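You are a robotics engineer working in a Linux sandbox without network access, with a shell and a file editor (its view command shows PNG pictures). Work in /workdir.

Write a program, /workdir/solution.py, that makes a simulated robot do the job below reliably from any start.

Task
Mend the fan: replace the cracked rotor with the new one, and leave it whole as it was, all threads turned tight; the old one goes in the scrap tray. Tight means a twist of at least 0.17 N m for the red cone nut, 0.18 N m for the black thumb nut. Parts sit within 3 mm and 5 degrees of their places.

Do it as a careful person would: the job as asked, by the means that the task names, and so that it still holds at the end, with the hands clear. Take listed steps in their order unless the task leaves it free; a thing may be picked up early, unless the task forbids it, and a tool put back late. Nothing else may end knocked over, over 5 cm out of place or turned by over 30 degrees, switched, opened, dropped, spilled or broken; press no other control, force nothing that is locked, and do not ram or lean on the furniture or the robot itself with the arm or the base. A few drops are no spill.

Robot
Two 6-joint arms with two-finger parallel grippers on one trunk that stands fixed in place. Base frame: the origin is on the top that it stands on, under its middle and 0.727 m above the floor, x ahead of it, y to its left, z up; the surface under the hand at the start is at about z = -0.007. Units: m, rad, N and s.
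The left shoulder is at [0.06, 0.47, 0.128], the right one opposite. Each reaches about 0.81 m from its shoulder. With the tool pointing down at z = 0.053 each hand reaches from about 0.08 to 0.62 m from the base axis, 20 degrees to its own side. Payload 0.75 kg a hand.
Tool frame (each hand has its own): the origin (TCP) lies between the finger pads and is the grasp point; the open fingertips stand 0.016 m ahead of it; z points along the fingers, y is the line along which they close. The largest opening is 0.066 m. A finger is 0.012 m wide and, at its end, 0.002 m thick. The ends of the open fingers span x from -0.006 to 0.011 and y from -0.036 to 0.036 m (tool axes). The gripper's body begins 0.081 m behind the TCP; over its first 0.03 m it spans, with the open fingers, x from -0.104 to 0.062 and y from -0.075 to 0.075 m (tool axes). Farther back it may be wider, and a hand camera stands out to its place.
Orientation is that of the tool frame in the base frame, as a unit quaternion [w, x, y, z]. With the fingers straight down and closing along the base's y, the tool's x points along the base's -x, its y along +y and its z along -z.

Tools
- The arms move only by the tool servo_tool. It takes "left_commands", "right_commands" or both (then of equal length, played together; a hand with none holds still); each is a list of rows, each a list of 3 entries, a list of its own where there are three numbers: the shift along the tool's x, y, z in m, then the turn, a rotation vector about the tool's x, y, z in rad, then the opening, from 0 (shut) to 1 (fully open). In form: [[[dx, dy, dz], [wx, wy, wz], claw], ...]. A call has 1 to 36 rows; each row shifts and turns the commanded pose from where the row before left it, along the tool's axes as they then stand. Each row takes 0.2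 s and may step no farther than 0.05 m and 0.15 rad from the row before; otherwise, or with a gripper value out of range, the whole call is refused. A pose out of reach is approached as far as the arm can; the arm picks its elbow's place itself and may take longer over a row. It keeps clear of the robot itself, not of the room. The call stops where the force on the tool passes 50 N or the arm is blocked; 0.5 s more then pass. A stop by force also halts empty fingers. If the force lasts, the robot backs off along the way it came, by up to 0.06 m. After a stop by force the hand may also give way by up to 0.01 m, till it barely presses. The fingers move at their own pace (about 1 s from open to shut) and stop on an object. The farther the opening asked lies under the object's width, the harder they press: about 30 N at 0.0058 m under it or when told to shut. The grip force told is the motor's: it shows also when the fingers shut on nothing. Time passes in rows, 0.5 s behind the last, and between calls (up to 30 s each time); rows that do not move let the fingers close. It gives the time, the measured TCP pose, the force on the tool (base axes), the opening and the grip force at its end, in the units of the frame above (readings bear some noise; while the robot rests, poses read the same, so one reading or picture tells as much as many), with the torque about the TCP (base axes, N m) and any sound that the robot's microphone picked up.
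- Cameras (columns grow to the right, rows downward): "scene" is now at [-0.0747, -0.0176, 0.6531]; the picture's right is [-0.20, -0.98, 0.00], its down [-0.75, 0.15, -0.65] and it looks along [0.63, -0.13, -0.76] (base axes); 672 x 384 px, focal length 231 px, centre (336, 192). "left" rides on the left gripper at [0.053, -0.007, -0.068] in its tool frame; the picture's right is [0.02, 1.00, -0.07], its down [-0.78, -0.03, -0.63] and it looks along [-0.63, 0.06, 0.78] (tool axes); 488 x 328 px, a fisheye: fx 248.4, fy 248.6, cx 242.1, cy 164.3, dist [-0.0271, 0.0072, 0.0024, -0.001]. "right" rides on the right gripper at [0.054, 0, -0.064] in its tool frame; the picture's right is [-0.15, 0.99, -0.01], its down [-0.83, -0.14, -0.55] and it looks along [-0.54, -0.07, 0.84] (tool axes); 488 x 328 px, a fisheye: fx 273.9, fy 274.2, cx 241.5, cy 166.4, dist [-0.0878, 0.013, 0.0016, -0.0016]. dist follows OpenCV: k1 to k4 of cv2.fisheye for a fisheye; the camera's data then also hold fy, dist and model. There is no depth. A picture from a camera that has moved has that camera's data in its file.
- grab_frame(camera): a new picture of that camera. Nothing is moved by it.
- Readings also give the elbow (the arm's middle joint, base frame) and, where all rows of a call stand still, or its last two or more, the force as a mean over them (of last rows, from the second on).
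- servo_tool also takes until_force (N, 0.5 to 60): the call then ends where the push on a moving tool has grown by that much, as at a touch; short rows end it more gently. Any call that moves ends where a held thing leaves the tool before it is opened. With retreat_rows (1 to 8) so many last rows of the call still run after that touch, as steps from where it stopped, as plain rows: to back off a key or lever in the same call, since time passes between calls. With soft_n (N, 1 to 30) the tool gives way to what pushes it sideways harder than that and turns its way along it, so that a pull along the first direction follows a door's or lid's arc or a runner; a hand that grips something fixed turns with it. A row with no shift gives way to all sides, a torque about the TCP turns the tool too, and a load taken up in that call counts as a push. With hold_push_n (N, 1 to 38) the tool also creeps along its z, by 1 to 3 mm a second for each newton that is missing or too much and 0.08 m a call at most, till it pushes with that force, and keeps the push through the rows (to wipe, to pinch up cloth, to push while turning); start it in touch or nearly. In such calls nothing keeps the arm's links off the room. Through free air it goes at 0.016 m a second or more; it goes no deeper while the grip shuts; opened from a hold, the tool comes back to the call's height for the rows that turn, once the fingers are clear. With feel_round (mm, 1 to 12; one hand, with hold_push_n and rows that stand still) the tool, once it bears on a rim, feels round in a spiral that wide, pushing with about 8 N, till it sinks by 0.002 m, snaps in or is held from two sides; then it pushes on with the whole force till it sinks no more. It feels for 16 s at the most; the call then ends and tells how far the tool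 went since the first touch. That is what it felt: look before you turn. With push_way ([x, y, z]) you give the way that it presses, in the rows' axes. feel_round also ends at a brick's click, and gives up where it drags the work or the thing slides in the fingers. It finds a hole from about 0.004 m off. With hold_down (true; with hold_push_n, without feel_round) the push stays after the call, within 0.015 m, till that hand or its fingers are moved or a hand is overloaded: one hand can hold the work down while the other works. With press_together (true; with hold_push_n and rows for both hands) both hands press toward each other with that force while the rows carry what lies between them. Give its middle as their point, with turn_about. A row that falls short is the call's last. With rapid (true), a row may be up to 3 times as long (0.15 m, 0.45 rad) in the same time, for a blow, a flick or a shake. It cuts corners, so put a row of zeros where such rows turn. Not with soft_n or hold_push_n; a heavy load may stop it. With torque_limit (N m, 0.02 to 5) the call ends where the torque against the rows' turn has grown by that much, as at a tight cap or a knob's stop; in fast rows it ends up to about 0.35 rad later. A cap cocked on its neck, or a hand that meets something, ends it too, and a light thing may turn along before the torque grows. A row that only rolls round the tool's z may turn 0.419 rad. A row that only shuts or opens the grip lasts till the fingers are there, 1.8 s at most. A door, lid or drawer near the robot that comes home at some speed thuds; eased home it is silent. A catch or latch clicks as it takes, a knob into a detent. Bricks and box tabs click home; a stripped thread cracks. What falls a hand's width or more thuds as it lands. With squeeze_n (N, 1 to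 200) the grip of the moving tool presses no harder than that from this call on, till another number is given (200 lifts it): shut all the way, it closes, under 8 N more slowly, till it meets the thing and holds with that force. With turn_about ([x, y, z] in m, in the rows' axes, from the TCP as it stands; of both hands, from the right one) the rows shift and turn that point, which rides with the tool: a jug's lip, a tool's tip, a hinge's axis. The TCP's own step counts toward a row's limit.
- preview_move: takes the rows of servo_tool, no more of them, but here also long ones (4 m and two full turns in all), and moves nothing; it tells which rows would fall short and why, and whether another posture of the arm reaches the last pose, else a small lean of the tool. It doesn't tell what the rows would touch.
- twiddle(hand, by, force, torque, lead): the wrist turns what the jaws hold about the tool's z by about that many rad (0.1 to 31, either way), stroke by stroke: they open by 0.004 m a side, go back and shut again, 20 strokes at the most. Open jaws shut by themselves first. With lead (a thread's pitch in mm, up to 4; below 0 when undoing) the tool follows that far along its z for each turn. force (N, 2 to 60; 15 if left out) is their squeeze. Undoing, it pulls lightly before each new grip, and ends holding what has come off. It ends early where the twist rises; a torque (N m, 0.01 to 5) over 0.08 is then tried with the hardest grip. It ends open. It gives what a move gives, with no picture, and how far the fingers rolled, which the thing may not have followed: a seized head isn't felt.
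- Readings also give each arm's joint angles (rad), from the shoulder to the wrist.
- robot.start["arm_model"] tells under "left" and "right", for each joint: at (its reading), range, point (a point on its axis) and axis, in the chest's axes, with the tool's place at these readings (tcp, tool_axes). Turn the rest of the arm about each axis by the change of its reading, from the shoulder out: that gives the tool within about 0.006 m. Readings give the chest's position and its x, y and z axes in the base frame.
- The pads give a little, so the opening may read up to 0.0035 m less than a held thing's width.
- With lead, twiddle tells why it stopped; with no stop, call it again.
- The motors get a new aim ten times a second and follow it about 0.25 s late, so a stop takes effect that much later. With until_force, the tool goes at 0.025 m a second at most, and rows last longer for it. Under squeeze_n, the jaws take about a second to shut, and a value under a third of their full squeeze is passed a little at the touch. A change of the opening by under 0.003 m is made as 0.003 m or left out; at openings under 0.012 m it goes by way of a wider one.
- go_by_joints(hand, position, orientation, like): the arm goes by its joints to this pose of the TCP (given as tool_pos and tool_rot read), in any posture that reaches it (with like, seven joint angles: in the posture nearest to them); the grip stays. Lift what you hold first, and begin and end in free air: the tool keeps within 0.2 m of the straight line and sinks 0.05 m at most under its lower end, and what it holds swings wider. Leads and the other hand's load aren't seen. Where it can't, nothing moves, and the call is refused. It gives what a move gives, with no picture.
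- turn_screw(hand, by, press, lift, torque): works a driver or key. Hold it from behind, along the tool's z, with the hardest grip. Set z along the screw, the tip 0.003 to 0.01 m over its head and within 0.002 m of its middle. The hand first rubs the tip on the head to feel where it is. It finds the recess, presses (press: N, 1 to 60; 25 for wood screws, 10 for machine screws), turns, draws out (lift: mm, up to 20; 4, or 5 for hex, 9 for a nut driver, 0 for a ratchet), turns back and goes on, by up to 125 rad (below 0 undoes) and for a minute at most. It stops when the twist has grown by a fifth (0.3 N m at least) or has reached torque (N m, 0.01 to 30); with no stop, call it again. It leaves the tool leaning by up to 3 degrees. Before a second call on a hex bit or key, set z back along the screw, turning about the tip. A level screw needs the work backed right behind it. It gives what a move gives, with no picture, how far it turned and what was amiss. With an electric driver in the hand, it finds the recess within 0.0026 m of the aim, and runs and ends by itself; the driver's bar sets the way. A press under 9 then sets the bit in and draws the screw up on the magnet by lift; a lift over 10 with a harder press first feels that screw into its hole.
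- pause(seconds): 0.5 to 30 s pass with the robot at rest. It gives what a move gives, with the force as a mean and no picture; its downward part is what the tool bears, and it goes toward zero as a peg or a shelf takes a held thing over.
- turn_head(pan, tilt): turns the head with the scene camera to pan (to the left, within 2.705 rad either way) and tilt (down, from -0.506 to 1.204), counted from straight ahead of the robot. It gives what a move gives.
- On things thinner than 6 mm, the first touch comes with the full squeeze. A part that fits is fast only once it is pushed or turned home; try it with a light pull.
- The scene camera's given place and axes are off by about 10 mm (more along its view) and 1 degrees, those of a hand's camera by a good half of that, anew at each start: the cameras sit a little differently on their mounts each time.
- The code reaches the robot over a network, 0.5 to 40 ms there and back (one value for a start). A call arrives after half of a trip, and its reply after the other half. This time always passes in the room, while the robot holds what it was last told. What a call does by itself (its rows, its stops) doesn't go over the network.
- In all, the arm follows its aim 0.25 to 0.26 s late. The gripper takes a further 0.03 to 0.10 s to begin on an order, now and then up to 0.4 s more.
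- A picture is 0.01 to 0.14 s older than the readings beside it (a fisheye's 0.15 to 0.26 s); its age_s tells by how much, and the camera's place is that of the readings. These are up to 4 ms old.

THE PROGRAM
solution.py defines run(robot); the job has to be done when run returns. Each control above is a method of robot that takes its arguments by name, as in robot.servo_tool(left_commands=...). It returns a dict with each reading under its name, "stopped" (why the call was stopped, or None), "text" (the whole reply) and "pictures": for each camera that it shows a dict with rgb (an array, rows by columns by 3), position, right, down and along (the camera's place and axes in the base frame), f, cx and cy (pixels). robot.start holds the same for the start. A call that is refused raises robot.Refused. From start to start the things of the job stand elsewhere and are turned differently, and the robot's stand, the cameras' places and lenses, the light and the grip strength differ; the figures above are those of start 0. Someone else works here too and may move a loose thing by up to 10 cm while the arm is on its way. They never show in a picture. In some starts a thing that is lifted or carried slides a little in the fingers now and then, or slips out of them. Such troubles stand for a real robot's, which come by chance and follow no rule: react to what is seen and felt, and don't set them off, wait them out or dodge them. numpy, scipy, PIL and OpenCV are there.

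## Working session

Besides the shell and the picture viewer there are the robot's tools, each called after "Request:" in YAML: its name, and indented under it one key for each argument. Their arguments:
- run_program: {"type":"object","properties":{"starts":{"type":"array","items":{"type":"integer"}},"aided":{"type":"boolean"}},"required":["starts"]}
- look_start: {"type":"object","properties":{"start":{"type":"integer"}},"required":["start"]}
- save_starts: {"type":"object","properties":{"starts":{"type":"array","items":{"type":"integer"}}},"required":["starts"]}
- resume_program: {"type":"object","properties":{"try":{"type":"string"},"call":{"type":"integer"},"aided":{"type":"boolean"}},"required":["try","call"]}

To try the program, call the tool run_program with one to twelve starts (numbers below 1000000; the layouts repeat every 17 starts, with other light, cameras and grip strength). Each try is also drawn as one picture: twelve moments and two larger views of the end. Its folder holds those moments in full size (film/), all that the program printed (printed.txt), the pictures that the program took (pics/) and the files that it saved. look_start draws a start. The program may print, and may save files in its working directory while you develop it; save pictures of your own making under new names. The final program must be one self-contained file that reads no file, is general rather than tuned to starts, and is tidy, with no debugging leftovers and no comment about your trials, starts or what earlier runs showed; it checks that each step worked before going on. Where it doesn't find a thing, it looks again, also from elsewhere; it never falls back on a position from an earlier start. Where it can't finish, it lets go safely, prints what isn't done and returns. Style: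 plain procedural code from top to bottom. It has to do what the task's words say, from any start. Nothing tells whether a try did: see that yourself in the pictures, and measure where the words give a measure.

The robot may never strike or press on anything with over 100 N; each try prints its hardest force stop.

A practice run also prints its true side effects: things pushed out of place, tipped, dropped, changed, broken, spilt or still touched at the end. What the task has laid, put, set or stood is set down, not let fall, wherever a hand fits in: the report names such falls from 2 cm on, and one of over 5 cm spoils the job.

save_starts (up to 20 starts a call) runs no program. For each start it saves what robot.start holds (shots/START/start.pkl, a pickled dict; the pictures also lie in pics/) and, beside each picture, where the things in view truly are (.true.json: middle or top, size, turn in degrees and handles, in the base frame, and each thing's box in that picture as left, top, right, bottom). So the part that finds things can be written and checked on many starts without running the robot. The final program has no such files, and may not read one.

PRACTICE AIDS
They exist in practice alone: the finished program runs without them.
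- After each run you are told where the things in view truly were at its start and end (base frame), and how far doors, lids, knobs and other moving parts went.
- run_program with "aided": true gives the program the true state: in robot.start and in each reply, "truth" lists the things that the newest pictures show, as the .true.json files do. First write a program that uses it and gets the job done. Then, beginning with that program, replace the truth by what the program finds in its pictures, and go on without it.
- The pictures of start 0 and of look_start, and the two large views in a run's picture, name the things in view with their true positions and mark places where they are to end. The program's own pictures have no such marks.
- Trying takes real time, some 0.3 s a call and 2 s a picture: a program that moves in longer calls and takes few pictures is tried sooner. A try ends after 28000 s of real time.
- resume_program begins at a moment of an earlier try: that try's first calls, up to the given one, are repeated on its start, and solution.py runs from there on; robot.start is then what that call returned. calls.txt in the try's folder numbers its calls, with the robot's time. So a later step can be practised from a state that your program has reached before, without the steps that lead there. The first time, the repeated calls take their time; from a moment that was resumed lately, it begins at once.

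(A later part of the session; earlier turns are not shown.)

```bash
cd /workdir/dev; ls; cat final.sh; cat mk.sh; wc -l p*.py; grep -n "def nip_up" -A45 p*.py
```

```text
an1.py
an10.py
an11.py
an12.py
an13.py
an2.py
an3.py
an4.py
an5.py
an6.py
an7.py
an8.py
an9.py
base0.py
d.sh
dbg.py
e30.py
e31.py
e32.py
e33.py
ed.py
final.sh
fing.pkl
fits.py
lg.py
lib.py
mate.py
mk.sh
moved.py
nips.py
ok.py
old
p1_core.py
p2_cal.py
p3_see.py
p4_handle.py
p5_job.py
show.py
slides.py
t1.py
t_a.py
t_b.py
t_c.py
t_c2.py
t_c3.py
t_col.py
t_d.py
t_e.py
t_f.py
t_g.py
t_h.py
t_m.py
t_n.py
t_r.py
t_re.py
t_scene.py
t_t.py
t_tr.py
tr.py
views.pkl
vis0.py
x0.py
x1.py
x10.py
x2.py
x3.py
x4.py
x5.py
x6.py
x7.py
x8.py
x9.py
zoom.py
#!/bin/bash
cd /workdir/dev; cat p[1-5]_*.py | grep -Ev '^\s*(DBG|FIT|FOLLOW|CHECK|TROUBLE)\(|if SKIP\(' > ../solution.py; python3 -m py_compile ../solution.py; python3 -m pyflakes ../solution.py 2>/dev/null; wc ../solution.py
#!/bin/bash
# mk.sh main.py LAST [run call]
cd /workdir/dev; { cat p[1-5]_*.py $1 dbg.py; echo "LAST = $2"; if [ -n "$3" ]; then echo "FROM = ('$3', $4)"; else echo "FROM = None"; fi; } > ../solution.py; python3 -m py_compile ../solution.py
  511 p1_core.py
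  161 p2_cal.py
  216 p3_see.py
  283 p4_handle.py
  454 p5_job.py
 1625 total
p5_job.py:128:def nip_up(hand):
p5_job.py-129-    """Go on turning in small steps. Returns the greatest twist that lasted, less the wrist's friction."""
p5_job.py-130-    twists, greatest = [0.0, 0.0], 0.0
p5_job.py-131-    while greatest < TIGHT + 0.12 and len(twists) < 16 and joints(hand)[5] > -2.95:
p5_job.py-132-        servo(hand, roll(np.clip((0.55 - twist(hand)) / 8, 0.015, 0.06)))
p5_job.py-133-        twists.append(twist(hand) - WRIST_FRICTION)
p5_job.py-134-        greatest = max(greatest, np.mean(twists[-3:]), twists[-1] - 0.1)
p5_job.py-135-    DBG("nip", greatest, np.round(twists[2:], 2), joints(hand)[5])
p5_job.py-136-    return greatest
p5_job.py-137-
p5_job.py-138-
p5_job.py-139-def screw_on(name):
p5_job.py-140-    """Run a nut down in long strokes, then tighten it, with a margin if the grip allows."""
p5_job.py-141-    hand, place, margin = "left", on_pin(name)[0], 0.06
p5_job.py-142-    for _ in range(18):
p5_job.py-143-        place = regrip(name, place, 1)
p5_job.py-144-        gap = state["risen"][name]
p5_job.py-145-        grip(hand, name)
p5_job.py-146-        if name not in state["snug"]:
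p5_job.py-147-            reading = servo(hand, roll(STROKE - 0.3, LEAD, 0.41 if gap > 0.002 else 0.15), torque_limit=0.12)
p5_job.py-148-            DBG("stroke", twist(hand), joints(hand)[5], wrench(hand), extra(reading))
p5_job.py-149-            place = place - UP * np.clip(gap, 0.0, LEAD)
p5_job.py-150-            if not has_width(hand, name) or (not reading["stopped"] and twist(hand) < 0.25):
p5_job.py-151-                continue
p5_job.py-152-        reached = nip_up(hand)
p5_job.py-153-        if reached > TIGHT / 2:
p5_job.py-154-            state["snug"].add(name)
p5_job.py-155-            if reached > TIGHT + margin:
p5_job.py-156-                return
p5_job.py-157-            margin /= 2
p5_job.py-158-        else:
p5_job.py-159-            state["snug"].discard(name)
p5_job.py-160-    raise Trouble("the %s doesn't get tight" % name)
p5_job.py-161-
p5_job.py-162-
p5_job.py-163-# ---------------------------------------------------------------- the steps of the job
p5_job.py-164-
p5_job.py-165-def begin(the_robot):
p5_job.py-166-    global robot
p5_job.py-167-    robot = the_robot
p5_job.py-168-    start = robot.start
p5_job.py-169-    state.clear()
p5_job.py-170-    state.update(reading=start, model=start["arm_model"], chest=np.array(start["chest position"]),
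p5_job.py-171-                 cal=np.zeros(len(SPREAD)), covariance=np.diag(SPREAD ** 2),
p5_job.py-172-                 claw={}, aim={}, lag={}, given_mount={}, loose={}, held={}, risen={}, snug=set(), holding=False)
p5_job.py-173-    for hand in HANDS:
```

```bash
cd /workdir/dev; ./final.sh; sed -n 1,520p ../solution.py
```

```text
 1595  8663 68519 ../solution.py
"""Replace the cracked rotor of the fan.

The arms' readings are some degrees off, so both arms are first calibrated against the fan's
plate and the board's outline. All places are then kept in that calibrated frame, whose z is
the axis of the fan.
"""
import cv2
import numpy as np
from scipy import ndimage
from scipy.spatial.transform import Rotation

HANDS = ("left", "right")
SIDE = {"left": 1, "right": -1}
JOINTS = [0, 1, 3, 4, 5, 6]
UP = np.array([0.0, 0.0, 1.0])
DOWN = np.diag([-1.0, 1.0, -1.0])
MAX_WIDTH = 0.066
TIP, FINGER_MIDDLE = 0.016, 0.003

# How far the aim of each joint lies from its reading: at rest, and either way before it moves.
SAG = np.array([0, -20, -7, 0, -1, 0]) / 1000
PLAY = np.array([5, 14, 6, 1.5, 2, 6]) / 1000

# Outline of one finger as its hand's camera sees it, from the pad's face (tool axes).
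FINGER = np.array([[-31, 8, -66], [-18.1, 4.6, -30], [-1.6, 0, 15.8], [8.2, 0, 15.8],
                   [8.2, 2, 15.8], [17.05, 21.1, -28], [18.5, 24, -35], [25, 26, -42],
                   [35, 30, -50], [29, 60, -66], [-31, 60, -66]]) / 1000

# The fan's measures at size 1; its size is measured at each start.
PLATE_HALF, PLATE_HEIGHT = 0.095, 0.069
STUD_OUT, EAR, KNOB_TOP = 0.106, 0.004, 0.040
BOARD_THICKNESS, TRAY_FLOOR = 0.009, 0.004

# For each part: its radius; its width and the fingertips' height where it is gripped; its seat's
# height over the plate; how far above the seat it meets its pin, and where it leaves the thread;
# how many like sides it has; a ring (radius, height) on its top, and log(red / blue) there.
THUMB_NUTS, ROTORS = ("near thumb nut", "far thumb nut"), ("old rotor", "new rotor")
THUMB_NUT = dict(radius=0.013, width=0.0237, tips=0.003, seat=EAR, entry=0.012, thread=0.006,
                 sides=0, top=(0.007, 0.016), warmth=(-0.5, 0.6))
ROTOR = dict(radius=0.071, width=0.0405, tips=0.0135, seat=-0.0375, entry=0.0355, thread=0.0,
             sides=5, top=(0.014, 0.024))
PARTS = {
    "near thumb nut": THUMB_NUT,
    "far thumb nut": THUMB_NUT,
    "cone nut": dict(radius=0.016, width=0.0287, tips=0.003, seat=-0.0138, entry=0.012, thread=0.006,
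                     sides=0, top=(0.008, 0.02), warmth=(0.25, 9)),
    "guard": dict(radius=0.117, width=0.0305, tips=0.0265, seat=0.0, entry=0.016, thread=0.0,
                  sides=2, top=(0.009, 0.04), warmth=(-9, -0.03)),
    "old rotor": dict(ROTOR, warmth=(0.2, 9)),
    "new rotor": dict(ROTOR, warmth=(-0.3, 0.45)),
    "hub": dict(width=0.046, tips=0.015),
    "tray": dict(radius=0.085, sides=4, top=(0.07, 0.012), warmth=(0.4, 9)),
    "fan": dict(radius=0.134, sides=4, top=(0.09, PLATE_HEIGHT), warmth=(-0.3, 0.35)),
    "whole fan": dict(sides=4, top=(0.006, PLATE_HEIGHT + 0.04), warmth=(-9, -0.15)),
}
ASIDE = {"near thumb nut": (-0.12, 0.17, 0), "far thumb nut": (-0.12, 0.23, 0),
         "guard": (0.045, 0.28, 0), "cone nut": (-0.1, 0.37, 0)}
WORK_YAW = np.radians(-25)
TIGHT, WRIST_FRICTION = 0.18, 0.1
STROKE = 5.6
LEAD = 0.001 * STROKE / (2 * np.pi)

# Layout of the calibration vector. An arm has 6 joint offsets, 3 sags, the shift and turn of
# its foot and those of its camera. The fan has x, y, z, yaw and size; the board has x, y, yaw
# and two half sides; the scene camera has a shift and a turn.
ARM = {"left": slice(0, 21), "right": slice(21, 42)}
FAN, BOARD, HEAD = slice(42, 47), slice(47, 52), slice(52, 58)
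ARM_SPREAD = [0.02, 0.01, 0.01, 0.06, 0.04, 0.06] + [0.01] * 3 + [0.003] * 3 + [0.004] * 3 \
    + [0.0004] * 3 + [0.002] * 3
SPREAD = np.array(ARM_SPREAD * 2 + [0.03, 0.03, 0.01, 0.1, 0.06] + [0.03, 0.03, 0.1, 0.03, 0.03]
                  + [0.012] * 3 + [0.02] * 3)

robot = None
state = {}


class Trouble(Exception):
    """A step could not be done."""


# ---------------------------------------------------------------- geometry

def rot(vector):
    return cv2.Rodrigues(np.asarray(vector, float))[0]


def rot_vector(matrix):
    skew = (matrix - matrix.T)[[2, 0, 1], [1, 2, 0]] / 2
    if np.trace(matrix) > 2.9999:
        return skew
    return cv2.Rodrigues(matrix)[0].ravel()


def spin(angle):
    return rot(UP * angle)


def heading(angle):
    return np.array([np.cos(angle), np.sin(angle), 0.0])


def bearing(vector):
    return np.arctan2(vector[1], vector[0])


def wrap(angle, period=2 * np.pi):
    return (angle + period / 2) % period - period / 2


def length(vector):
    return np.linalg.norm(vector, axis=-1)


def attitude(yaw, lean=0.0):
    """Fingers down, the camera looking toward yaw, the fingertips leaning that way."""
    return spin(yaw) @ rot([0, -lean, 0]) @ DOWN


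def tilt_of(turn):
    return length(turn[:2, 2])


def squared_up(axes):
    u, _, v = np.linalg.svd(np.array(axes, float).T)
    return u @ v


# ---------------------------------------------------------------- the arms' kinematics

def read_pose(hand, q):
    """The tool's pose as the robot would read it at these joint angles, and its Jacobian."""
    model = state["model"][hand]
    turn, shift, axes, points = np.eye(3), state["chest"], [], []
    for angle, j in zip(q, JOINTS):
        axis = np.array(model["axis"][j])
        axis, point = axis / length(axis), np.array(model["point"][j])
        axes.append(turn @ axis)
        points.append(turn @ point + shift)
        step = rot(axis * (angle - model["at"][j]))
        shift = shift + turn @ (point - step @ point)
        turn = turn @ step
    place = turn @ model["tcp"] + shift
    jacobian = np.hstack([np.cross(axes, place - np.array(points)), axes]).T
    return place, turn @ squared_up(model["tool_axes"]), jacobian


def shoulder(hand):
    return state["chest"] + state["model"][hand]["point"][1]


def true_pose(hand, q, cal=None):
    """Where the tool really is at these joint readings."""
    arm = (state["cal"] if cal is None else cal)[ARM[hand]]
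    real = q + arm[:6]
    real[[1, 2, 4]] -= arm[6:9] * read_pose(hand, q)[2][2, [1, 2, 4]]
    place, turn, jacobian = read_pose(hand, real)
    foot, tilt = shoulder(hand), rot(arm[12:15])
    return tilt @ (place - foot) + foot + arm[9:12], tilt @ turn, jacobian


def joints(hand):
    return np.array(state["reading"][hand + "_joint angles"])[JOINTS]


def tool(hand):
    """The tool's real pose now."""
    q = joints(hand)
    place, turn, _ = true_pose(hand, q)
    return place + state["reading"][hand + "_tool_pos"] - read_pose(hand, q)[0], turn


def solve_joints(hand, place, turn, pose=true_pose, q=None):
    """Joint readings that give this pose, or None."""
    if q is None:
        out = bearing(place - shoulder(hand))
        roll = wrap(bearing(-turn[:, 0]) - out)
        q = np.array([-SIDE[hand] * out, 0.3, 1.2, 0.0, 1.6, SIDE[hand] * roll])
    for _ in range(30):
        at, axes, jacobian = pose(hand, q)
        miss = np.r_[place - at, rot_vector(turn @ axes.T)]
        if np.abs(miss).max() < 2e-5:
            return q
        step = np.linalg.solve(jacobian.T @ jacobian + 1e-6 * np.eye(6), jacobian.T @ miss)
        q = q + step * min(1.0, 0.3 / np.abs(step).max())
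    return None


def reaches(hand, place, turn, elbow=0.55):
    """Whether the arm takes this pose with its elbow still bent and its joints off their stops."""
    q = solve_joints(hand, place, turn)
    limits = np.array(state["model"][hand]["range"])[JOINTS]
    return q is not None and q[2] > elbow and np.all((q > limits[:, 0] + 0.06) & (q < limits[:, 1] - 0.06))


def within_reach(hand, place, turn):
    """The place, drawn toward the shoulder as far as the arm needs it."""
    inward = -heading(bearing(place - shoulder(hand)))
    for back in np.arange(0.0, 0.4, 0.01):
        if reaches(hand, place + inward * back, turn):
            return place + inward * back
    raise Trouble("a pose is out of the %s arm's reach" % hand)


def outward(hand, place):
    return bearing(place - shoulder(hand))


# ---------------------------------------------------------------- moving

def servo(hand, rows, **options):
    """Play rows of (shift, turn) at the hand's present opening, and keep track of the arm's aim."""
    at, axes = state["aim"][hand]
    for shift, turn in rows:
        at, axes = at + axes @ shift, axes @ rot(turn)
    state["aim"][hand] = at, axes
    rows = [[[float(v) for v in shift], [float(v) for v in turn], state["claw"][hand]] for shift, turn in rows]
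    for first in range(0, len(rows), 36):
        state["reading"] = robot.servo_tool(**{hand + "_commands": rows[first:first + 36]}, **options)
        if state["reading"]["stopped"]:
            guess_aim(hand)
            break
    return state["reading"]


def still(count):
    return [(np.zeros(3), np.zeros(3))] * count


def drive(hand, path, **options):
    """Lead the arm's aim through these joint angles."""
    at, axes = state["aim"][hand]
    rows = []
    for q in path:
        goal, goal_axes, _ = read_pose(hand, q)
        shift, turn = goal - at, rot_vector(axes.T @ goal_axes)
        count = int(max(length(shift) / 0.049, length(turn) / 0.148)) + 1
        rows += [((axes @ rot(turn * i / count)).T @ shift / count, turn / count) for i in range(count)]
        at, axes = goal, goal_axes
    return servo(hand, rows, **options)


def lag(hand, q, way=0.0):
    """How far the aim must lie ahead of joints that move this way (-1 to 1); reach loads the shoulder."""
    behind, ahead = state["lag"][hand] * [1, 2 * abs(read_pose(hand, q)[2][2, 1]), 1, 1, 1, 1]
    return (ahead + behind) / 2 + (ahead - behind) / 2 * way


def follow(hand, path, rest=0, learn=0.6):
    """Take the joints along a path, leading them by their lag, and leave them unstrained."""
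    ways = np.tanh(np.diff([joints(hand)] + path, axis=0) / 0.0007)
    aims = [q + lag(hand, q, way) for q, way in zip(path, ways)]
    reading = drive(hand, aims + [aims[-1]] + [path[-1] + lag(hand, path[-1])] * (1 + rest))
    if reading["stopped"]:
        raise Trouble("the %s arm was stopped: %s" % (hand, reading["stopped"]))
    short = np.clip(path[-1] - joints(hand), -PLAY - 0.003, PLAY + 0.003)
    behind, ahead = state["lag"][hand] + learn * short * (0.7 + 0.3 * np.outer([-1, 1], ways[-1]))
    state["lag"][hand] = (ahead + behind) / 2 + np.outer([-1, 1], np.clip((ahead - behind) / 2, PLAY / 2, PLAY * 2))


def move(hand, place, turn, step=0.025, **options):
    """Go straight to a pose; the wrist rolls the way round that its joint allows."""
    at, axes = tool(hand)
    yaws = [outward(hand, p) + wrap(bearing(-r[:, 0]) - outward(hand, p)) for p, r in ((at, axes), (place, turn))]
    swing = yaws[1] - yaws[0]
    tilt = rot_vector(axes.T @ spin(-swing) @ turn)
    count = int(max(length(place - at) / step, (abs(swing) + length(tilt)) / 0.135)) + 1
    path = [joints(hand)]
    for t in np.arange(1, count + 1) / count:
        path.append(solve_joints(hand, at + (place - at) * t, spin(swing * t) @ axes @ rot(tilt * t), q=path[-1]))
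        if path[-1] is None:
            raise Trouble("a move is out of the %s arm's reach" % hand)
    follow(hand, path[1:], **options)


def swing_to(hand, q):
    """Go to these joint angles through free air, which also sets the arm's aim anew."""
    if q is None:
        raise Trouble("a pose is out of the %s arm's reach" % hand)
    at, axes, _ = read_pose(hand, q + lag(hand, q))
    state["reading"] = robot.go_by_joints(hand=hand, position=at.tolist(), like=np.insert(q, 2, 0.0).tolist(),
                                          orientation=np.roll(Rotation.from_matrix(axes).as_quat(), 1).tolist())
    state["aim"][hand] = at, axes


def guess_aim(hand):
    state["aim"][hand] = read_pose(hand, joints(hand) + lag(hand, joints(hand)))[:2]


def reset_aim(hand):
    """Strokes and stops make the arm's aim drift from the one kept here; start afresh."""
    state["lag"][hand] = state["lag"][hand] - state["lag"][hand].mean(0) + SAG
    try:
        swing_to(hand, joints(hand))
    except robot.Refused:
        guess_aim(hand)


def settle(hand, place, turn, within=0.0006, height=0.002):
    """Work off what is left of the way; sideways with the wrist alone, whose joints stick the least."""
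    for count in range(7):
        (at, axes), q = tool(hand), joints(hand)
        miss = np.r_[place - at, rot_vector(turn @ axes.T)]
        jacobian = read_pose(hand, q)[2]
        if count < 3 and (abs(miss[2]) > height or length(miss[:2]) > 0.005):
            q += np.linalg.solve(jacobian, miss)
        elif length(miss[:2]) > within or abs(miss[5]) > 15 * within:
            q[3:] += np.linalg.solve(jacobian[[0, 1, 5], 3:], miss[[0, 1, 5]]) * 0.8
        else:
            break
        follow(hand, [q])


def lower(hand, place, turn, **tolerances):
    """Come down on a place from above."""
    if tool(hand)[0][2] > place[2] + 0.016:
        move(hand, place - turn[:, 2] * 0.01, turn, step=0.01)
    move(hand, place, turn, step=0.005)
    settle(hand, place, turn, **tolerances)


def roll(angle, advance=0.0, step=0.41):
    count = int(abs(angle) / step) + 1
    return [(UP * advance / count, UP * angle / count)] * count


def twist(hand):
    """The torque against a clockwise turn."""
    return -read_pose(hand, joints(hand))[1][:, 2] @ state["reading"][hand + "_ft_torque"]


def width(hand):
    return state["reading"][hand + "_gripper_width"]


def set_jaws(hand, opening, then=()):
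    state["claw"][hand] = float(np.clip(opening / MAX_WIDTH, 0.0, 1.0))
    servo(hand, still(1) + list(then))
    return width(hand)


# ---------------------------------------------------------------- cameras

def project(view, points):
    """Pixels of points given in the camera's axes."""
    off = np.hypot(points[..., 0], points[..., 1]) + 1e-12
    if "dist" in view:
        angle = np.arctan2(off, points[..., 2])
        gain = angle * np.polyval(np.r_[view["dist"][::-1], 1.0], angle ** 2) / off
    else:
        gain = 1 / np.maximum(points[..., 2], 1e-3)
    return np.stack([view["cx"] + view["f"] * gain * points[..., 0],
                     view["cy"] + view.get("fy", view["f"]) * gain * points[..., 1]], -1)


def sample(image, pixels):
    pixels = pixels.astype(np.float32)
    return cv2.remap(image, pixels[..., 0], pixels[..., 1], cv2.INTER_LINEAR)


def given_pose(picture):
    return np.array(picture["position"]), squared_up([picture[k] for k in ("right", "down", "along")])


def shifted(pose, change):
    return pose[0] + change[:3], rot(change[3:]) @ pose[1]


def camera(view, cal=None):
    """The real place and axes of the camera that took a view."""
    cal, name = state["cal"] if cal is None else cal, view["name"]
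    if name == "scene":
        return shifted(given_pose(view), cal[HEAD])
    place, turn, _ = true_pose(name, view["joints"], cal)
    seat, axes = shifted(state["mount"][name], cal[ARM[name]][15:])
    return place + turn @ seat, turn @ axes


def pixels_of(view, points):
    place, axes = camera(view)
    return project(view, (points - place) @ axes)


def take_view(name, mask_fingers=True):
    """A new picture, with the pixels that neither the lens's rim nor the fingers cover."""
    view = dict(robot.grab_frame(camera=name)["pictures"][name], name=name)
    view["image"] = view["rgb"].astype(np.float32)
    clear = np.zeros(view["rgb"].shape[:2], np.uint8)
    clear[1:-1, 1:-1] = 1
    if name != "scene":
        place, axes = given_pose(view)
        seat, seat_axes = state["given_mount"][name]
        turn = axes @ seat_axes.T
        q = solve_joints(name, place - turn @ seat, turn, read_pose, joints(name))
        view["joints"], view["width"] = joints(name) if q is None else q, width(name)
        rows, columns = np.indices(clear.shape)
        clear[np.hypot(columns - view["cx"], rows - view["cy"]) > 0.54 * clear.shape[1]] = 0
        seat, seat_axes = state["mount"][name]
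        finger = np.vstack([np.linspace(a, b, 8) for a, b in zip(FINGER, np.roll(FINGER, -1, 0))])
        for side in (1, -1) if mask_fingers else ():
            points = (finger + [0, view["width"] / 2, 0]) * [1, side, 1]
            cv2.fillPoly(clear, [project(view, (points - seat) @ seat_axes).round().astype(np.int32)], 0)
    view["clear"] = cv2.erode(clear, np.ones((7, 7), np.uint8)).astype(np.float32)
    return view


# ---------------------------------------------------------------- fitting outlines to pictures
# An outline is an array with a row for each point: its place, the way the edge runs there, how
# the colour rises across the edge to its right (zeros: any change), and whether it is in sight.

ANY = (0.0, 0.0, 0.0)


def edge_points(points, ways, colour=ANY, seen=True):
    count = len(points)
    return np.column_stack([points, np.broadcast_to(ways, (count, 3)),
                            np.broadcast_to(colour, (count, 3)), np.broadcast_to(seen, count)])


def line(a, b, count, colour=ANY, seen=True, inset=0.04):
    a, b = np.asarray(a, float), np.asarray(b, float)
    points = a + (b - a) * np.linspace(inset, 1 - inset, count)[:, None]
    return edge_points(points, (b - a) / length(b - a), colour, seen)


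def circle(radius, z, count, colour=ANY):
    angle = np.arange(count) * 2 * np.pi / count
    return edge_points(np.column_stack([radius * np.cos(angle), radius * np.sin(angle), np.full(count, z)]),
                       np.column_stack([-np.sin(angle), np.cos(angle), np.zeros(count)]), colour)


def placed(outline, place, turn):
    return np.column_stack([outline[:, :3] @ turn.T + place, outline[:, 3:6] @ turn.T, outline[:, 6:]])


def seen_from(outline, pose):
    return placed(outline, -pose[0] @ pose[1], pose[1].T)


def trace(view, outline):
    """Pixels of an outline in the camera's axes, their normals, and which of them are in sight."""
    pixels = project(view, outline[:, :3])
    way = project(view, outline[:, :3] + 1e-4 * outline[:, 3:6]) - pixels
    way /= length(way)[:, None] + 1e-12
    seen = (outline[:, 9] > 0) & (outline[:, 2] > 0.01) & (sample(view["clear"], pixels[None])[0] > 0.99)
    return pixels, way[:, ::-1] * [-1, 1], seen


def seek_edges(view, outline, radius):
    """For each point of the outline, the strongest fitting edge within so many pixels."""
    pixels, normal, seen = trace(view, outline)
    steps = np.arange(-radius - 3, radius + 3.1, 0.25)
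    across = pixels[:, None] + normal[:, None] * steps[:, None]
    along = normal[:, None, ::-1] * [1, -1]
    profile = sum(sample(view["image"], across + along * k) for k in (-1.5, -0.5, 0.5, 1.5)) / 4
    slope = ndimage.gaussian_filter1d(profile, 3, axis=1, order=1) * 4
    colour = outline[:, None, 6:9]
    strength = np.where(colour.any(2), (slope * colour).sum(2), length(slope))
    strength *= (np.abs(steps) <= radius) * (sample(view["clear"], across) > 0.5)
    best = (strength * (1 - 0.4 * (steps / radius) ** 2 * (radius > 3))).argmax(1)
    found = seen & (strength.max(1) > 2.0) & (np.abs(steps[best]) < radius)
    return pixels + normal * steps[best, None], normal, found, seen


def fit_outline(views, outline_of, start, covariance, radii, prior=None):
    """Fit the numbers that outline_of(view, numbers) depends on to the views' edges.

    Returns them, their covariance, and for each view a mark for each point: 1 where it lies on
    an edge, 0 where it doesn't, nan where it is out of sight.
    """
    count = len(start)
    slack = np.tile([0.0002] * 3 + [0.0008] * 3, len(views))
    values = np.r_[start, np.zeros(len(slack))]
    prior = np.r_[start if prior is None else prior, np.zeros(len(slack))]
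    known = np.diag(np.r_[np.zeros(count), slack ** -2])
    known[:count, :count] = np.linalg.inv(covariance)

    def outline_at(view, numbers):
        return placed(outline_of(view, numbers[:count]), numbers[-6:-3], rot(numbers[-3:]))

    tolerances = {}
    for radius in radii:
        terms, step = [], np.zeros(len(values))
        for i, view in enumerate(views):
            index = np.r_[0:count, count + 6 * i:count + 6 * i + 6]
            outline = outline_at(view, values[index])
            edges, normal, found, seen = seek_edges(view, outline, radius)
            tolerances[i] = np.maximum(0.9, 0.0005 * view["f"] / length(outline[:, :3]))
            misses = np.array([((project(view, outline_at(view, values[index] + nudge)[:, :3]) - edges)
                                * normal).sum(1) for nudge in 1e-6 * np.eye(count + 7, count + 6)])
            terms.append((index, misses[-1], (misses[:-1] - misses[-1]).T * 1e6, found, seen))
        for _ in range(6):
            information, pull = known.copy(), known @ (prior - values)
            for index, miss, slope, found, _ in terms:
                weight = found / ((0.3 * radius) ** 2 + 2 * (miss + slope @ step[index]) ** 2)
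                information[np.ix_(index, index)] += (slope.T * weight) @ slope
                pull[index] -= (slope.T * weight) @ miss
            step = np.linalg.solve(information, pull)
        values = values + step
    marks = [np.where(seen, found & (np.abs(miss + slope @ step[index]) < tolerances[i]), np.nan)
             for i, (index, miss, slope, found, seen) in enumerate(terms)]
    return values[:count], np.linalg.inv(information)[:count, :count], marks


def share(marks, least=8):
    """The share of the points in sight that lie on edges."""
    return np.nansum(marks) / max(np.isfinite(marks).sum(), least)


# ---------------------------------------------------------------- calibration

PLATE_POINTS = 160


def finger_outline(view, change):
    brighter = (0.58, 0.58, 0.58)
    lines = []
    for side in (1, -1):
        corners = (FINGER + [0, view["width"] / 2, 0]) * [1, side, 1]
        for first, count, inset in ((1, 20, 0.05), (2, 10, 0.2), (4, 20, 0.08)):
            a, b = corners[[first, first + 1]][::-side]
```

```bash
cd /workdir/dev; sed -n 505,885p ../solution.py
```

```text
    """The share of the points in sight that lie on edges."""
    return np.nansum(marks) / max(np.isfinite(marks).sum(), least)


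# ---------------------------------------------------------------- calibration

PLATE_POINTS = 160


def finger_outline(view, change):
    brighter = (0.58, 0.58, 0.58)
    lines = []
    for side in (1, -1):
        corners = (FINGER + [0, view["width"] / 2, 0]) * [1, side, 1]
        for first, count, inset in ((1, 20, 0.05), (2, 10, 0.2), (4, 20, 0.08)):
            a, b = corners[[first, first + 1]][::-side]
            lines.append(line(a, b, count, brighter, inset=inset))
    return seen_from(np.vstack(lines), shifted(state["given_mount"][view["name"]], change))


def fit_mount(views):
    """How the camera's seat differs from its data, from the fingers' outline."""
    covariance = np.diag(np.array([0.006] * 3 + [0.007] * 3) ** 2)
    rough = [dict(view, image=60 * np.log(np.clip(view["image"], 35, 110))) for view in views]
    best = (0.0, None)
    for start in np.vstack([np.zeros(6), 0.007 * np.eye(6)[:3], -0.007 * np.eye(6)[:3]]):
        change = fit_outline(rough, finger_outline, start, covariance, (30, 20, 12, 6), np.zeros(6))[0]
        change, _, marks = fit_outline(views, finger_outline, change, covariance, (4, 2, 2), np.zeros(6))
        best = max(best, (share(np.hstack(marks)), change), key=lambda fit: fit[0])
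        if best[0] > 0.9:
            break
    return best


def calibrate_mount(hand):
    for yaw in (0.0, 0.5, -0.5):
        views = []
        move(hand, rest_place(hand) - 0.05 * UP, attitude(yaw))
        for opening in (0.02, MAX_WIDTH):
            set_jaws(hand, opening)
            servo(hand, still(2))
            views.append(take_view(hand, mask_fingers=False))
        quality, change = fit_mount(views)
        if quality > 0.8:
            state["mount"][hand] = shifted(state["given_mount"][hand], change)
            return
    raise Trouble("the %s camera doesn't show its fingers clearly" % hand)


def fan_centre():
    """The middle of the plate's top face."""
    return state["cal"][FAN][:3].copy()


def fan_yaw():
    return state["cal"][FAN][3]


def size():
    return state["cal"][FAN][4]


def board_height():
    return fan_centre()[2] - PLATE_HEIGHT * size()


def seat(name):
    """The pose that a part has on the whole fan; its x points to the far stud."""
    turn = spin(fan_yaw() + np.pi / 4)
    out = {"near thumb nut": -STUD_OUT, "far thumb nut": STUD_OUT}.get(name, 0.0)
    return fan_centre() + turn @ [out, 0.0, PARTS[name]["seat"]] * size(), turn


def inside_board(points):
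    """How far inside the board's green face these points lie."""
    board = state["cal"][BOARD]
    return (board[3:] - np.abs((points[..., :2] - board[:2]) @ spin(board[2])[:2, :2])).min(-1)


def ground(points):
    """The height of the board or the table under these points."""
    return board_height() - BOARD_THICKNESS * size() * (inside_board(points) < -0.008)


def behind_fan(eye, points, fan):
    """Which of these low points the fan's plate or duct hides from the eye."""
    hidden = np.zeros(points.shape[:-1], bool)
    for depth, half, norm in ((0.0, 0.101, np.inf), (0.035, 0.09, 2), (0.065, 0.09, 2)):
        part = (fan[2] - depth * fan[4] - eye[2]) / (points[..., 2] - eye[2])
        crossing = (eye + (points - eye) * part[..., None] - fan[:3]) @ spin(fan[3])
        hidden |= (np.linalg.norm(crossing[..., :2], norm, -1) < half * fan[4]) & (part > 0) & (part < 1)
    return hidden


def bench_outline(view, cal):
    """The edges of the fan's plate, then those of the board's green face."""
    pose, fan, board = camera(view, cal), cal[FAN], cal[BOARD]
    square = np.array([[1.0, -1, 0], [1, 1, 0], [-1, 1, 0], [-1, -1, 0], [1, -1, 0]])
    plate = square * PLATE_HALF * fan[4] @ spin(fan[3]).T + fan[:3]
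    green = square * [board[3], board[4], 0] @ spin(board[2]).T + [*board[:2], fan[2] - PLATE_HEIGHT * fan[4]]
    lines = [line(a, b, PLATE_POINTS // 4, seen=(pose[0] - a) @ (a + b - 2 * fan[:3]) < 0)
             for a, b in zip(plate, plate[1:])]
    rim = np.vstack([line(a, b, count, (1.0, -0.5, 0.0)) for a, b, count in zip(green, green[1:], (70, 30, 70, 30))])
    rim[:, 9] = ~behind_fan(pose[0], rim[:, :3], fan)
    return seen_from(np.vstack(lines + [rim]), pose)


def blue_blob(view, near, within):
    """The middle of the guard's blue knob in a view, or None."""
    image = cv2.GaussianBlur(view["image"], (0, 0), 1.0) + 10
    blueness = np.minimum(np.log(image[..., 2] / image[..., 0]), 3 * np.log(image[..., 2] / image[..., 1]))
    rows, columns = np.indices(blueness.shape)
    blueness *= (np.hypot(columns - near[0], rows - near[1]) < within) * view["clear"]
    smooth = cv2.GaussianBlur(blueness, (0, 0), 2.0)
    peak = np.unravel_index(smooth.argmax(), smooth.shape)
    labels = ndimage.label(blueness > 0.65 * smooth[peak])[0]
    if smooth[peak] < 0.2 or not labels[peak]:
        return None
    return np.array(ndimage.center_of_mass(labels == labels[peak])[::-1])


def knob_pixel(view, cal):
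    place, axes = camera(view, cal)
    return project(view, (cal[FAN][:3] + UP * (KNOB_TOP - 0.006) * cal[FAN][4] - place) @ axes)


def fit_knob(views, cal, covariance):
    """A first calibration that brings the knob to where the views show it."""
    sights = [(view, blue_blob(view, knob_pixel(view, cal), 90)) for view in views]
    sights = [(view, blob) for view, blob in sights if blob is not None]
    known, start = np.linalg.inv(covariance), cal
    for scale in (30, 15, 8, 4, 3) if sights else ():
        misses = np.array([np.hstack([knob_pixel(view, cal + nudge) - blob for view, blob in sights])
                           for nudge in 1e-6 * np.eye(len(cal) + 1, len(cal))])
        miss, slope = misses[-1], (misses[:-1] - misses[-1]).T * 1e6
        weight = 1 / (4 + 4 * (miss / scale) ** 2)
        cal = cal + np.linalg.solve(known + (slope.T * weight) @ slope,
                                    known @ (start - cal) - (slope.T * weight) @ miss)
    return cal


def calibrate_arm(hand):
    """Look at the fan from several sides and fit the arm's errors to what is seen."""
    views = []
    for looks in (((0.0, 0.15, 0.0), (0.9, 0.10, 0.0), (0.3, 0.09, 0.25), (-0.9, 0.14, 0.0), (-1.6, 0.10, 0.0)),
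                  ((-0.4, 0.16, 0.1), (0.5, 0.15, 0.0), (1.4, 0.12, 0.0))):
        for swing, height, lean in looks:
            over = within_reach(hand, fan_centre() + UP * height, attitude(outward(hand, fan_centre())))
            swing *= SIDE[hand] * np.interp(length((over - fan_centre())[:2]), (0.03, 0.12), (1.0, 0.35))
            yaw = outward(hand, fan_centre()) + swing
            turn = attitude(yaw, lean)
            place = fan_centre() + UP * height - heading(yaw) * (0.015 + lean * height)
            move(hand, within_reach(hand, place, turn), turn, rest=3)
            views.append(take_view(hand))
        cal = fit_knob(views, state["cal"], state["covariance"])
        cal, covariance, marks = fit_outline(views, bench_outline, cal, state["covariance"],
                                             (16, 12, 8, 5, 3, 2, 2), state["cal"])
        if share(np.hstack([mark[:PLATE_POINTS] for mark in marks])) > 0.65:
            state["cal"], state["covariance"] = cal, covariance
            return views
    raise Trouble("the %s camera doesn't find the fan's outline" % hand)


# ---------------------------------------------------------------- seeing the parts
# A part's pose is the middle of its underside and its axes.

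EAR_POINTS = 72
GUARD_RINGS = ((0.0377, 0.022), (0.0523, 0.0195), (0.0668, 0.016), (0.0815, 0.0025))


def drum(eye, radius, low, high, count=36):
    """The outline of an upright cylinder as seen from the eye."""
    rims = [circle(radius, low, count), circle(radius, high, count)]
    for rim, faces_eye in zip(rims, (eye[2] < low, eye[2] > high)):
        rim[:, 9] = faces_eye | (((eye - rim[:, :3])[:, :2] * rim[:, :2]).sum(1) > 0)
    half = np.arccos(min(1.0, radius / (length(eye[:2]) + 1e-9)))
    flanks = [heading(bearing(eye) + side * half) * radius for side in (1, -1)]
    return np.vstack(rims + [line(at + UP * low, at + UP * high, 4, seen=half > 0.3, inset=0.2) for at in flanks])


def chain(corners, count, inset=0.15):
    return np.vstack([line(a, b, count, inset=inset) for a, b in zip(corners, corners[1:])])


def all_round(outline, times):
    return np.vstack([placed(outline, 0.0, spin(i * 2 * np.pi / times)) for i in range(times)])


def shape_outline(name, eye):
    """A part's outline at size 1, in its own axes."""
    if name in THUMB_NUTS:
        return drum(eye, 0.0125, 0.0, 0.0158)
    if name == "cone nut":
        return np.vstack([drum(eye, 0.0152, 0.0, 0.0133), circle(0.005, 0.0226, 12)])
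    if name in ROTORS:
        half = np.array([[24, 12, 11.3], [47.7, 24.8, 13.9], [57.3, 22.5, 13.4], [69.4, 11.8, 11.2]])
        blade = np.vstack([half, half[::-1] * [1, -1, -1] + [0, 0, 17.6]]) / 1000
        return np.vstack([all_round(chain(blade, 3, 0.22), 5), circle(0.0211, 0.0219, 30), circle(0.0042, 0.0243, 16)])
    if name == "guard":
        ear = chain(np.array([[90, 9.8, 4], [116.3, 9.8, 4], [116.3, -9.8, 4], [90, -9.8, 4]]) / 1000, 8)
        hole = placed(circle(0.0038, EAR, 12), [STUD_OUT, 0, 0], np.eye(3))
        return np.vstack([all_round(np.vstack([ear, hole]), 2), drum(eye, 0.0155, 0.0236, 0.0388, 24),
                          circle(0.0234, 0.0236, 24)])
    if name == "tray":
        return all_round(line([0.08, -0.066, 0.0215], [0.08, 0.066, 0.0215], 20), 4)
    plate = all_round(line([PLATE_HALF, -PLATE_HALF, PLATE_HEIGHT], [PLATE_HALF, PLATE_HALF, PLATE_HEIGHT], 20), 4)
    return np.vstack([plate, circle(0.077, PLATE_HEIGHT, 24)])


def part_outline(view, name, pose):
    place, turn = pose
    return placed(shape_outline(name, (camera(view)[0] - place) @ turn / size()), place, turn * size())


def fit_part(view, name, pose, spread, radii, axes=np.eye(3)):
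    """A part's pose and how well it fits, given the spread of its shift and turn along these axes."""
    def outline_of(view, change):
        return seen_from(part_outline(view, name, shifted(pose, change)), camera(view))

    root = np.kron(np.eye(2), axes) * spread * [1, 1, 1, 1, 1, 1 if PARTS[name]["sides"] else 0.01]
    change, _, marks = fit_outline([view], outline_of, np.zeros(6), root @ root.T, radii)
    ears = share(marks[0][:EAR_POINTS], 48) if name == "guard" else 1.0
    return shifted(pose, change), min(share(marks[0], 24), ears)


def edge_grain(view, blur):
    """At each pixel, the doubled angle of the edge there, as a vector of length 0 to 1."""
    down, right = np.gradient(cv2.GaussianBlur(view["image"], (0, 0), blur), axis=(0, 1))
    grain = np.dstack([(down ** 2 - right ** 2).sum(2), (-2 * right * down).sum(2)])
    return grain * (view["clear"] / ((right ** 2 + down ** 2).sum(2) + float(5 / blur) ** 2))[..., None]


def edge_support(view, grain, outline, shifts, turns=np.eye(3)[None]):
    """For each shift and turn of an outline, how well the picture's edges run along it (up to 1)."""
    place, axes = camera(view)
    outline, turns = outline[outline[:, 9] > 0], turns.swapaxes(1, 2) @ axes
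    points = outline[:, :3] @ turns + (shifts[:, None] - place) @ axes
    pixels = project(view, points)
    way = project(view, points + 1e-4 * outline[:, 3:6] @ turns) - pixels
    double, found = 2 * np.arctan2(way[..., 1], way[..., 0]), sample(grain, pixels)
    total = (found[..., 0] * np.cos(double) + found[..., 1] * np.sin(double)).sum(1)
    hidden = len(outline) - sample(view["clear"], pixels).sum(1)
    return (total + 0.08 * hidden) / (len(outline) - 0.6 * hidden)


def likeness(view, name, pose):
    return edge_support(view, edge_grain(view, 1.5), part_outline(view, name, pose), np.zeros((1, 3)))[0]


def grid(span, step):
    steps = np.arange(-int(span / step), int(span / step) + 1) * step
    return np.stack(np.meshgrid(steps, steps, [0.0]), -1).reshape(-1, 3)


def colours_at(view, points):
    """The logarithms of red, green and blue at these points, and which of them are in sight."""
    pixels = pixels_of(view, points)
    return np.log(sample(cv2.blur(view["image"], (3, 3)), pixels) + 10), sample(view["clear"], pixels) > 0.5


def on_colour(view, name, pose, shifts):
    """Those shifts that put a part's top on its own colour."""
    part = PARTS[name]
    spots = placed(circle(*part["top"], 8), pose[0], pose[1] * size())[:, :3]
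    colours, seen = colours_at(view, spots + shifts[:, None])
    warmth, green = colours[..., 0] - colours[..., 2], colours[..., 1] - colours[..., [0, 2]].max(-1)
    fits = (warmth > part["warmth"][0]) & (warmth < part["warmth"][1]) & (green < 0.08)
    return shifts[(fits & seen).sum(1) > 0.55 * seen.sum(1)]


def search(view, name, pose, span, swing=np.pi):
    """The pose near this one where the picture looks most like the part, or None."""
    pixel = length(pose[0] - camera(view)[0]) / view["f"]
    step = max(0.001, 1.5 * pixel, span / 60)
    shifts, best = grid(span, step), (0.3, None)
    if span > 0.05:
        if name in state["loose"]:
            shifts[:, 2] = ground(pose[0] + shifts) - pose[0][2]
            shifts = shifts[length((pose[0] + shifts - fan_centre())[:, :2]) > 0.09]
        for twin in set(THUMB_NUTS) & set(state["loose"]) - {name} if name in THUMB_NUTS else ():
            shifts = shifts[length(pose[0] + shifts - state["loose"][twin][0]) > 0.02]
        shifts, best = on_colour(view, name, pose, shifts), (0.38, None)
    grain = edge_grain(view, max(1.2, 0.55 * step / pixel))
    sides, turn_step = PARTS[name]["sides"], 1.5 * step / 0.1
    count = int(min(swing, np.pi / sides) / turn_step) + 1 if sides else 0
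    for yaw in np.arange(-count, count + 1) * turn_step if len(shifts) else ():
        turn = pose[1] @ spin(yaw)
        support = edge_support(view, grain, part_outline(view, name, (pose[0], turn))[::2], shifts)
        if support.max() > best[0]:
            best = support.max(), (pose[0] + shifts[support.argmax()], turn)
    return best[1]


def find_part(view, name, pose, span, swing=np.pi, height=0.002, tilt=0.01, least=0.5):
    """The part's measured pose, or None where the view doesn't show it near this pose."""
    pose = search(view, name, pose, span, swing)
    if pose is None:
        return None
    pose, quality = fit_part(view, name, pose, (0.003, 0.003, height, tilt, tilt, 0.04),
                             (12, 8, 5, 3, 2) if tilt > 0.03 else (5, 3, 2))
    return pose if quality > least else None


def search_askew(view, name, pose, shifts, spread, axes=np.eye(3)):
    """The likeliest pose among random changes (spread along these axes) about the part's top."""
    lever = pose[1][:, 2] * PARTS[name]["top"][1] * size()
    outline = placed(part_outline(view, name, (pose[0] + shifts[0], pose[1]))[::2], -pose[0] - shifts[0] - lever, np.eye(3))
    if name == "guard":
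        outline = np.vstack([outline] + [placed(circle(*ring, 32), -lever, pose[1] * size()) for ring in GUARD_RINGS])
    chance, changes, grain = np.random.default_rng(0), np.hstack([shifts, 0 * shifts]), edge_grain(view, 1.2)
    for blur in (3.0, 2.5, 2.0, 1.5, 1.0):
        changes = np.repeat(changes, 12000 // len(changes), 0)
        changes += chance.uniform(-1, 1, changes.shape) * spread @ np.kron(np.eye(2), axes).T
        support = edge_support(view, cv2.GaussianBlur(grain, (0, 0), blur), outline, pose[0] + lever + changes[:, :3],
                               Rotation.from_rotvec(changes[:, 3:]).as_matrix())
        changes, spread = changes[np.argsort(-support)[:60]], np.minimum(spread, np.repeat([0.001, 0.03], 3) * blur)
    turn = rot(changes[0, 3:])
    return pose[0] + lever + changes[0, :3] - turn @ lever, turn @ pose[1]


def find_fallen(view, name, near, span):
    """The pose of a part that may lie on or lean against something, or None. Its hub is sought first."""
    pose = np.r_[near[:2], board_height()], np.eye(3)
    outline, grain = part_outline(view, name, pose), edge_grain(view, 2.5)
    hub = outline[length((outline[:, :3] - pose[0])[:, :2]) < 0.024 * size()]
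    layers = [on_colour(view, name, pose, grid(span, max(0.003, span / 60)) + UP * z) for z in np.arange(-0.01, 0.1, 0.01)]
    layers = [shifts for shifts in layers if len(shifts)]
    if not layers:
        return None
    support = np.hstack([edge_support(view, grain, hub, shifts) for shifts in layers])
    shifts = np.vstack(layers)[np.argsort(-support)[:8]]
    place, turn = search_askew(view, name, pose, shifts, (0.002, 0.002, 0.005, 0.7, 0.7, 0.7))
    for yaw in np.arange(4) * np.pi / 4:
        found = find_part(view, name, (place, turn @ spin(yaw)), 0.003, 0.45, 0.004, 0.03, 0.52)
        if found is not None:
            return found
    return None


def find_board(view):
    """The middle, yaw and half sides of the board's green face, or None."""
    points = grid(0.52, 0.004) + [0.3, 0, 0]
    side = round(len(points) ** 0.5)
    colours, seen = colours_at(view, points.reshape(side, side, 3))
    greenness = np.where(seen & (colours[..., 1] > colours[..., 2] - 0.2), colours[..., 1] - colours[..., 0], -1.0)
    green = np.abs(greenness - np.sort(greenness.ravel())[-4000]) < 0.08
    labels = ndimage.label(ndimage.binary_opening(green, iterations=2))[0].ravel()
    green = (labels > 0) & (np.bincount(labels)[labels] > 200)
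    if green.sum() < 3000:
        return None
    (x, y), sides, angle = cv2.minAreaRect(points[green, :2].astype(np.float32))
    return x, y, wrap(np.radians(angle), np.pi / 2), min(sides) / 2, max(sides) / 2


def find_bench(view):
    """Place the board and the fan roughly from a view of the scene camera."""
    board = find_board(view)
    if board is None:
        return False
    fits = []
    for scale in (0.95, 1.0, 1.06):
        state["cal"][BOARD], state["cal"][FAN] = board, (0, 0, 0, 0, scale)
        pose = search(view, "whole fan", (np.array([*board[:2], 0.003]), np.eye(3)), 0.3)
        if pose is not None:
            state["cal"][FAN] = *(pose[0] + UP * PLATE_HEIGHT * scale), bearing(pose[1][:, 0]), scale
            cal, covariance, marks = fit_outline([view], bench_outline, state["cal"], np.diag(SPREAD ** 2), (4, 3, 2, 2))
            fits.append((share(marks[0][:PLATE_POINTS], 40), cal, covariance))
    quality, cal, covariance = max(fits, key=lambda fit: fit[0], default=(0, None, None))
    if quality < 0.5:
        return False
    state["cal"], state["covariance"] = cal, covariance + np.diag((0.15 * SPREAD) ** 2)
    return True


def track_fan(view, shift=0.002, swing=0.02, start=None):
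    """Measure anew where the fan stands and where the hand is. Tells whether the view shows it there."""
    cal, drift = state["cal"].copy(), np.zeros(len(SPREAD))
    drift[FAN], drift[ARM[view["name"]]][9:12] = (shift, shift, 0.0, swing, 0.0), 0.0005
    if start is not None:
        cal[FAN][[0, 1, 3]] = *start[0][:2], bearing(start[1][:, 0])
    cal, covariance, marks = fit_outline([view], bench_outline, cal, state["covariance"] + np.diag(drift ** 2),
```

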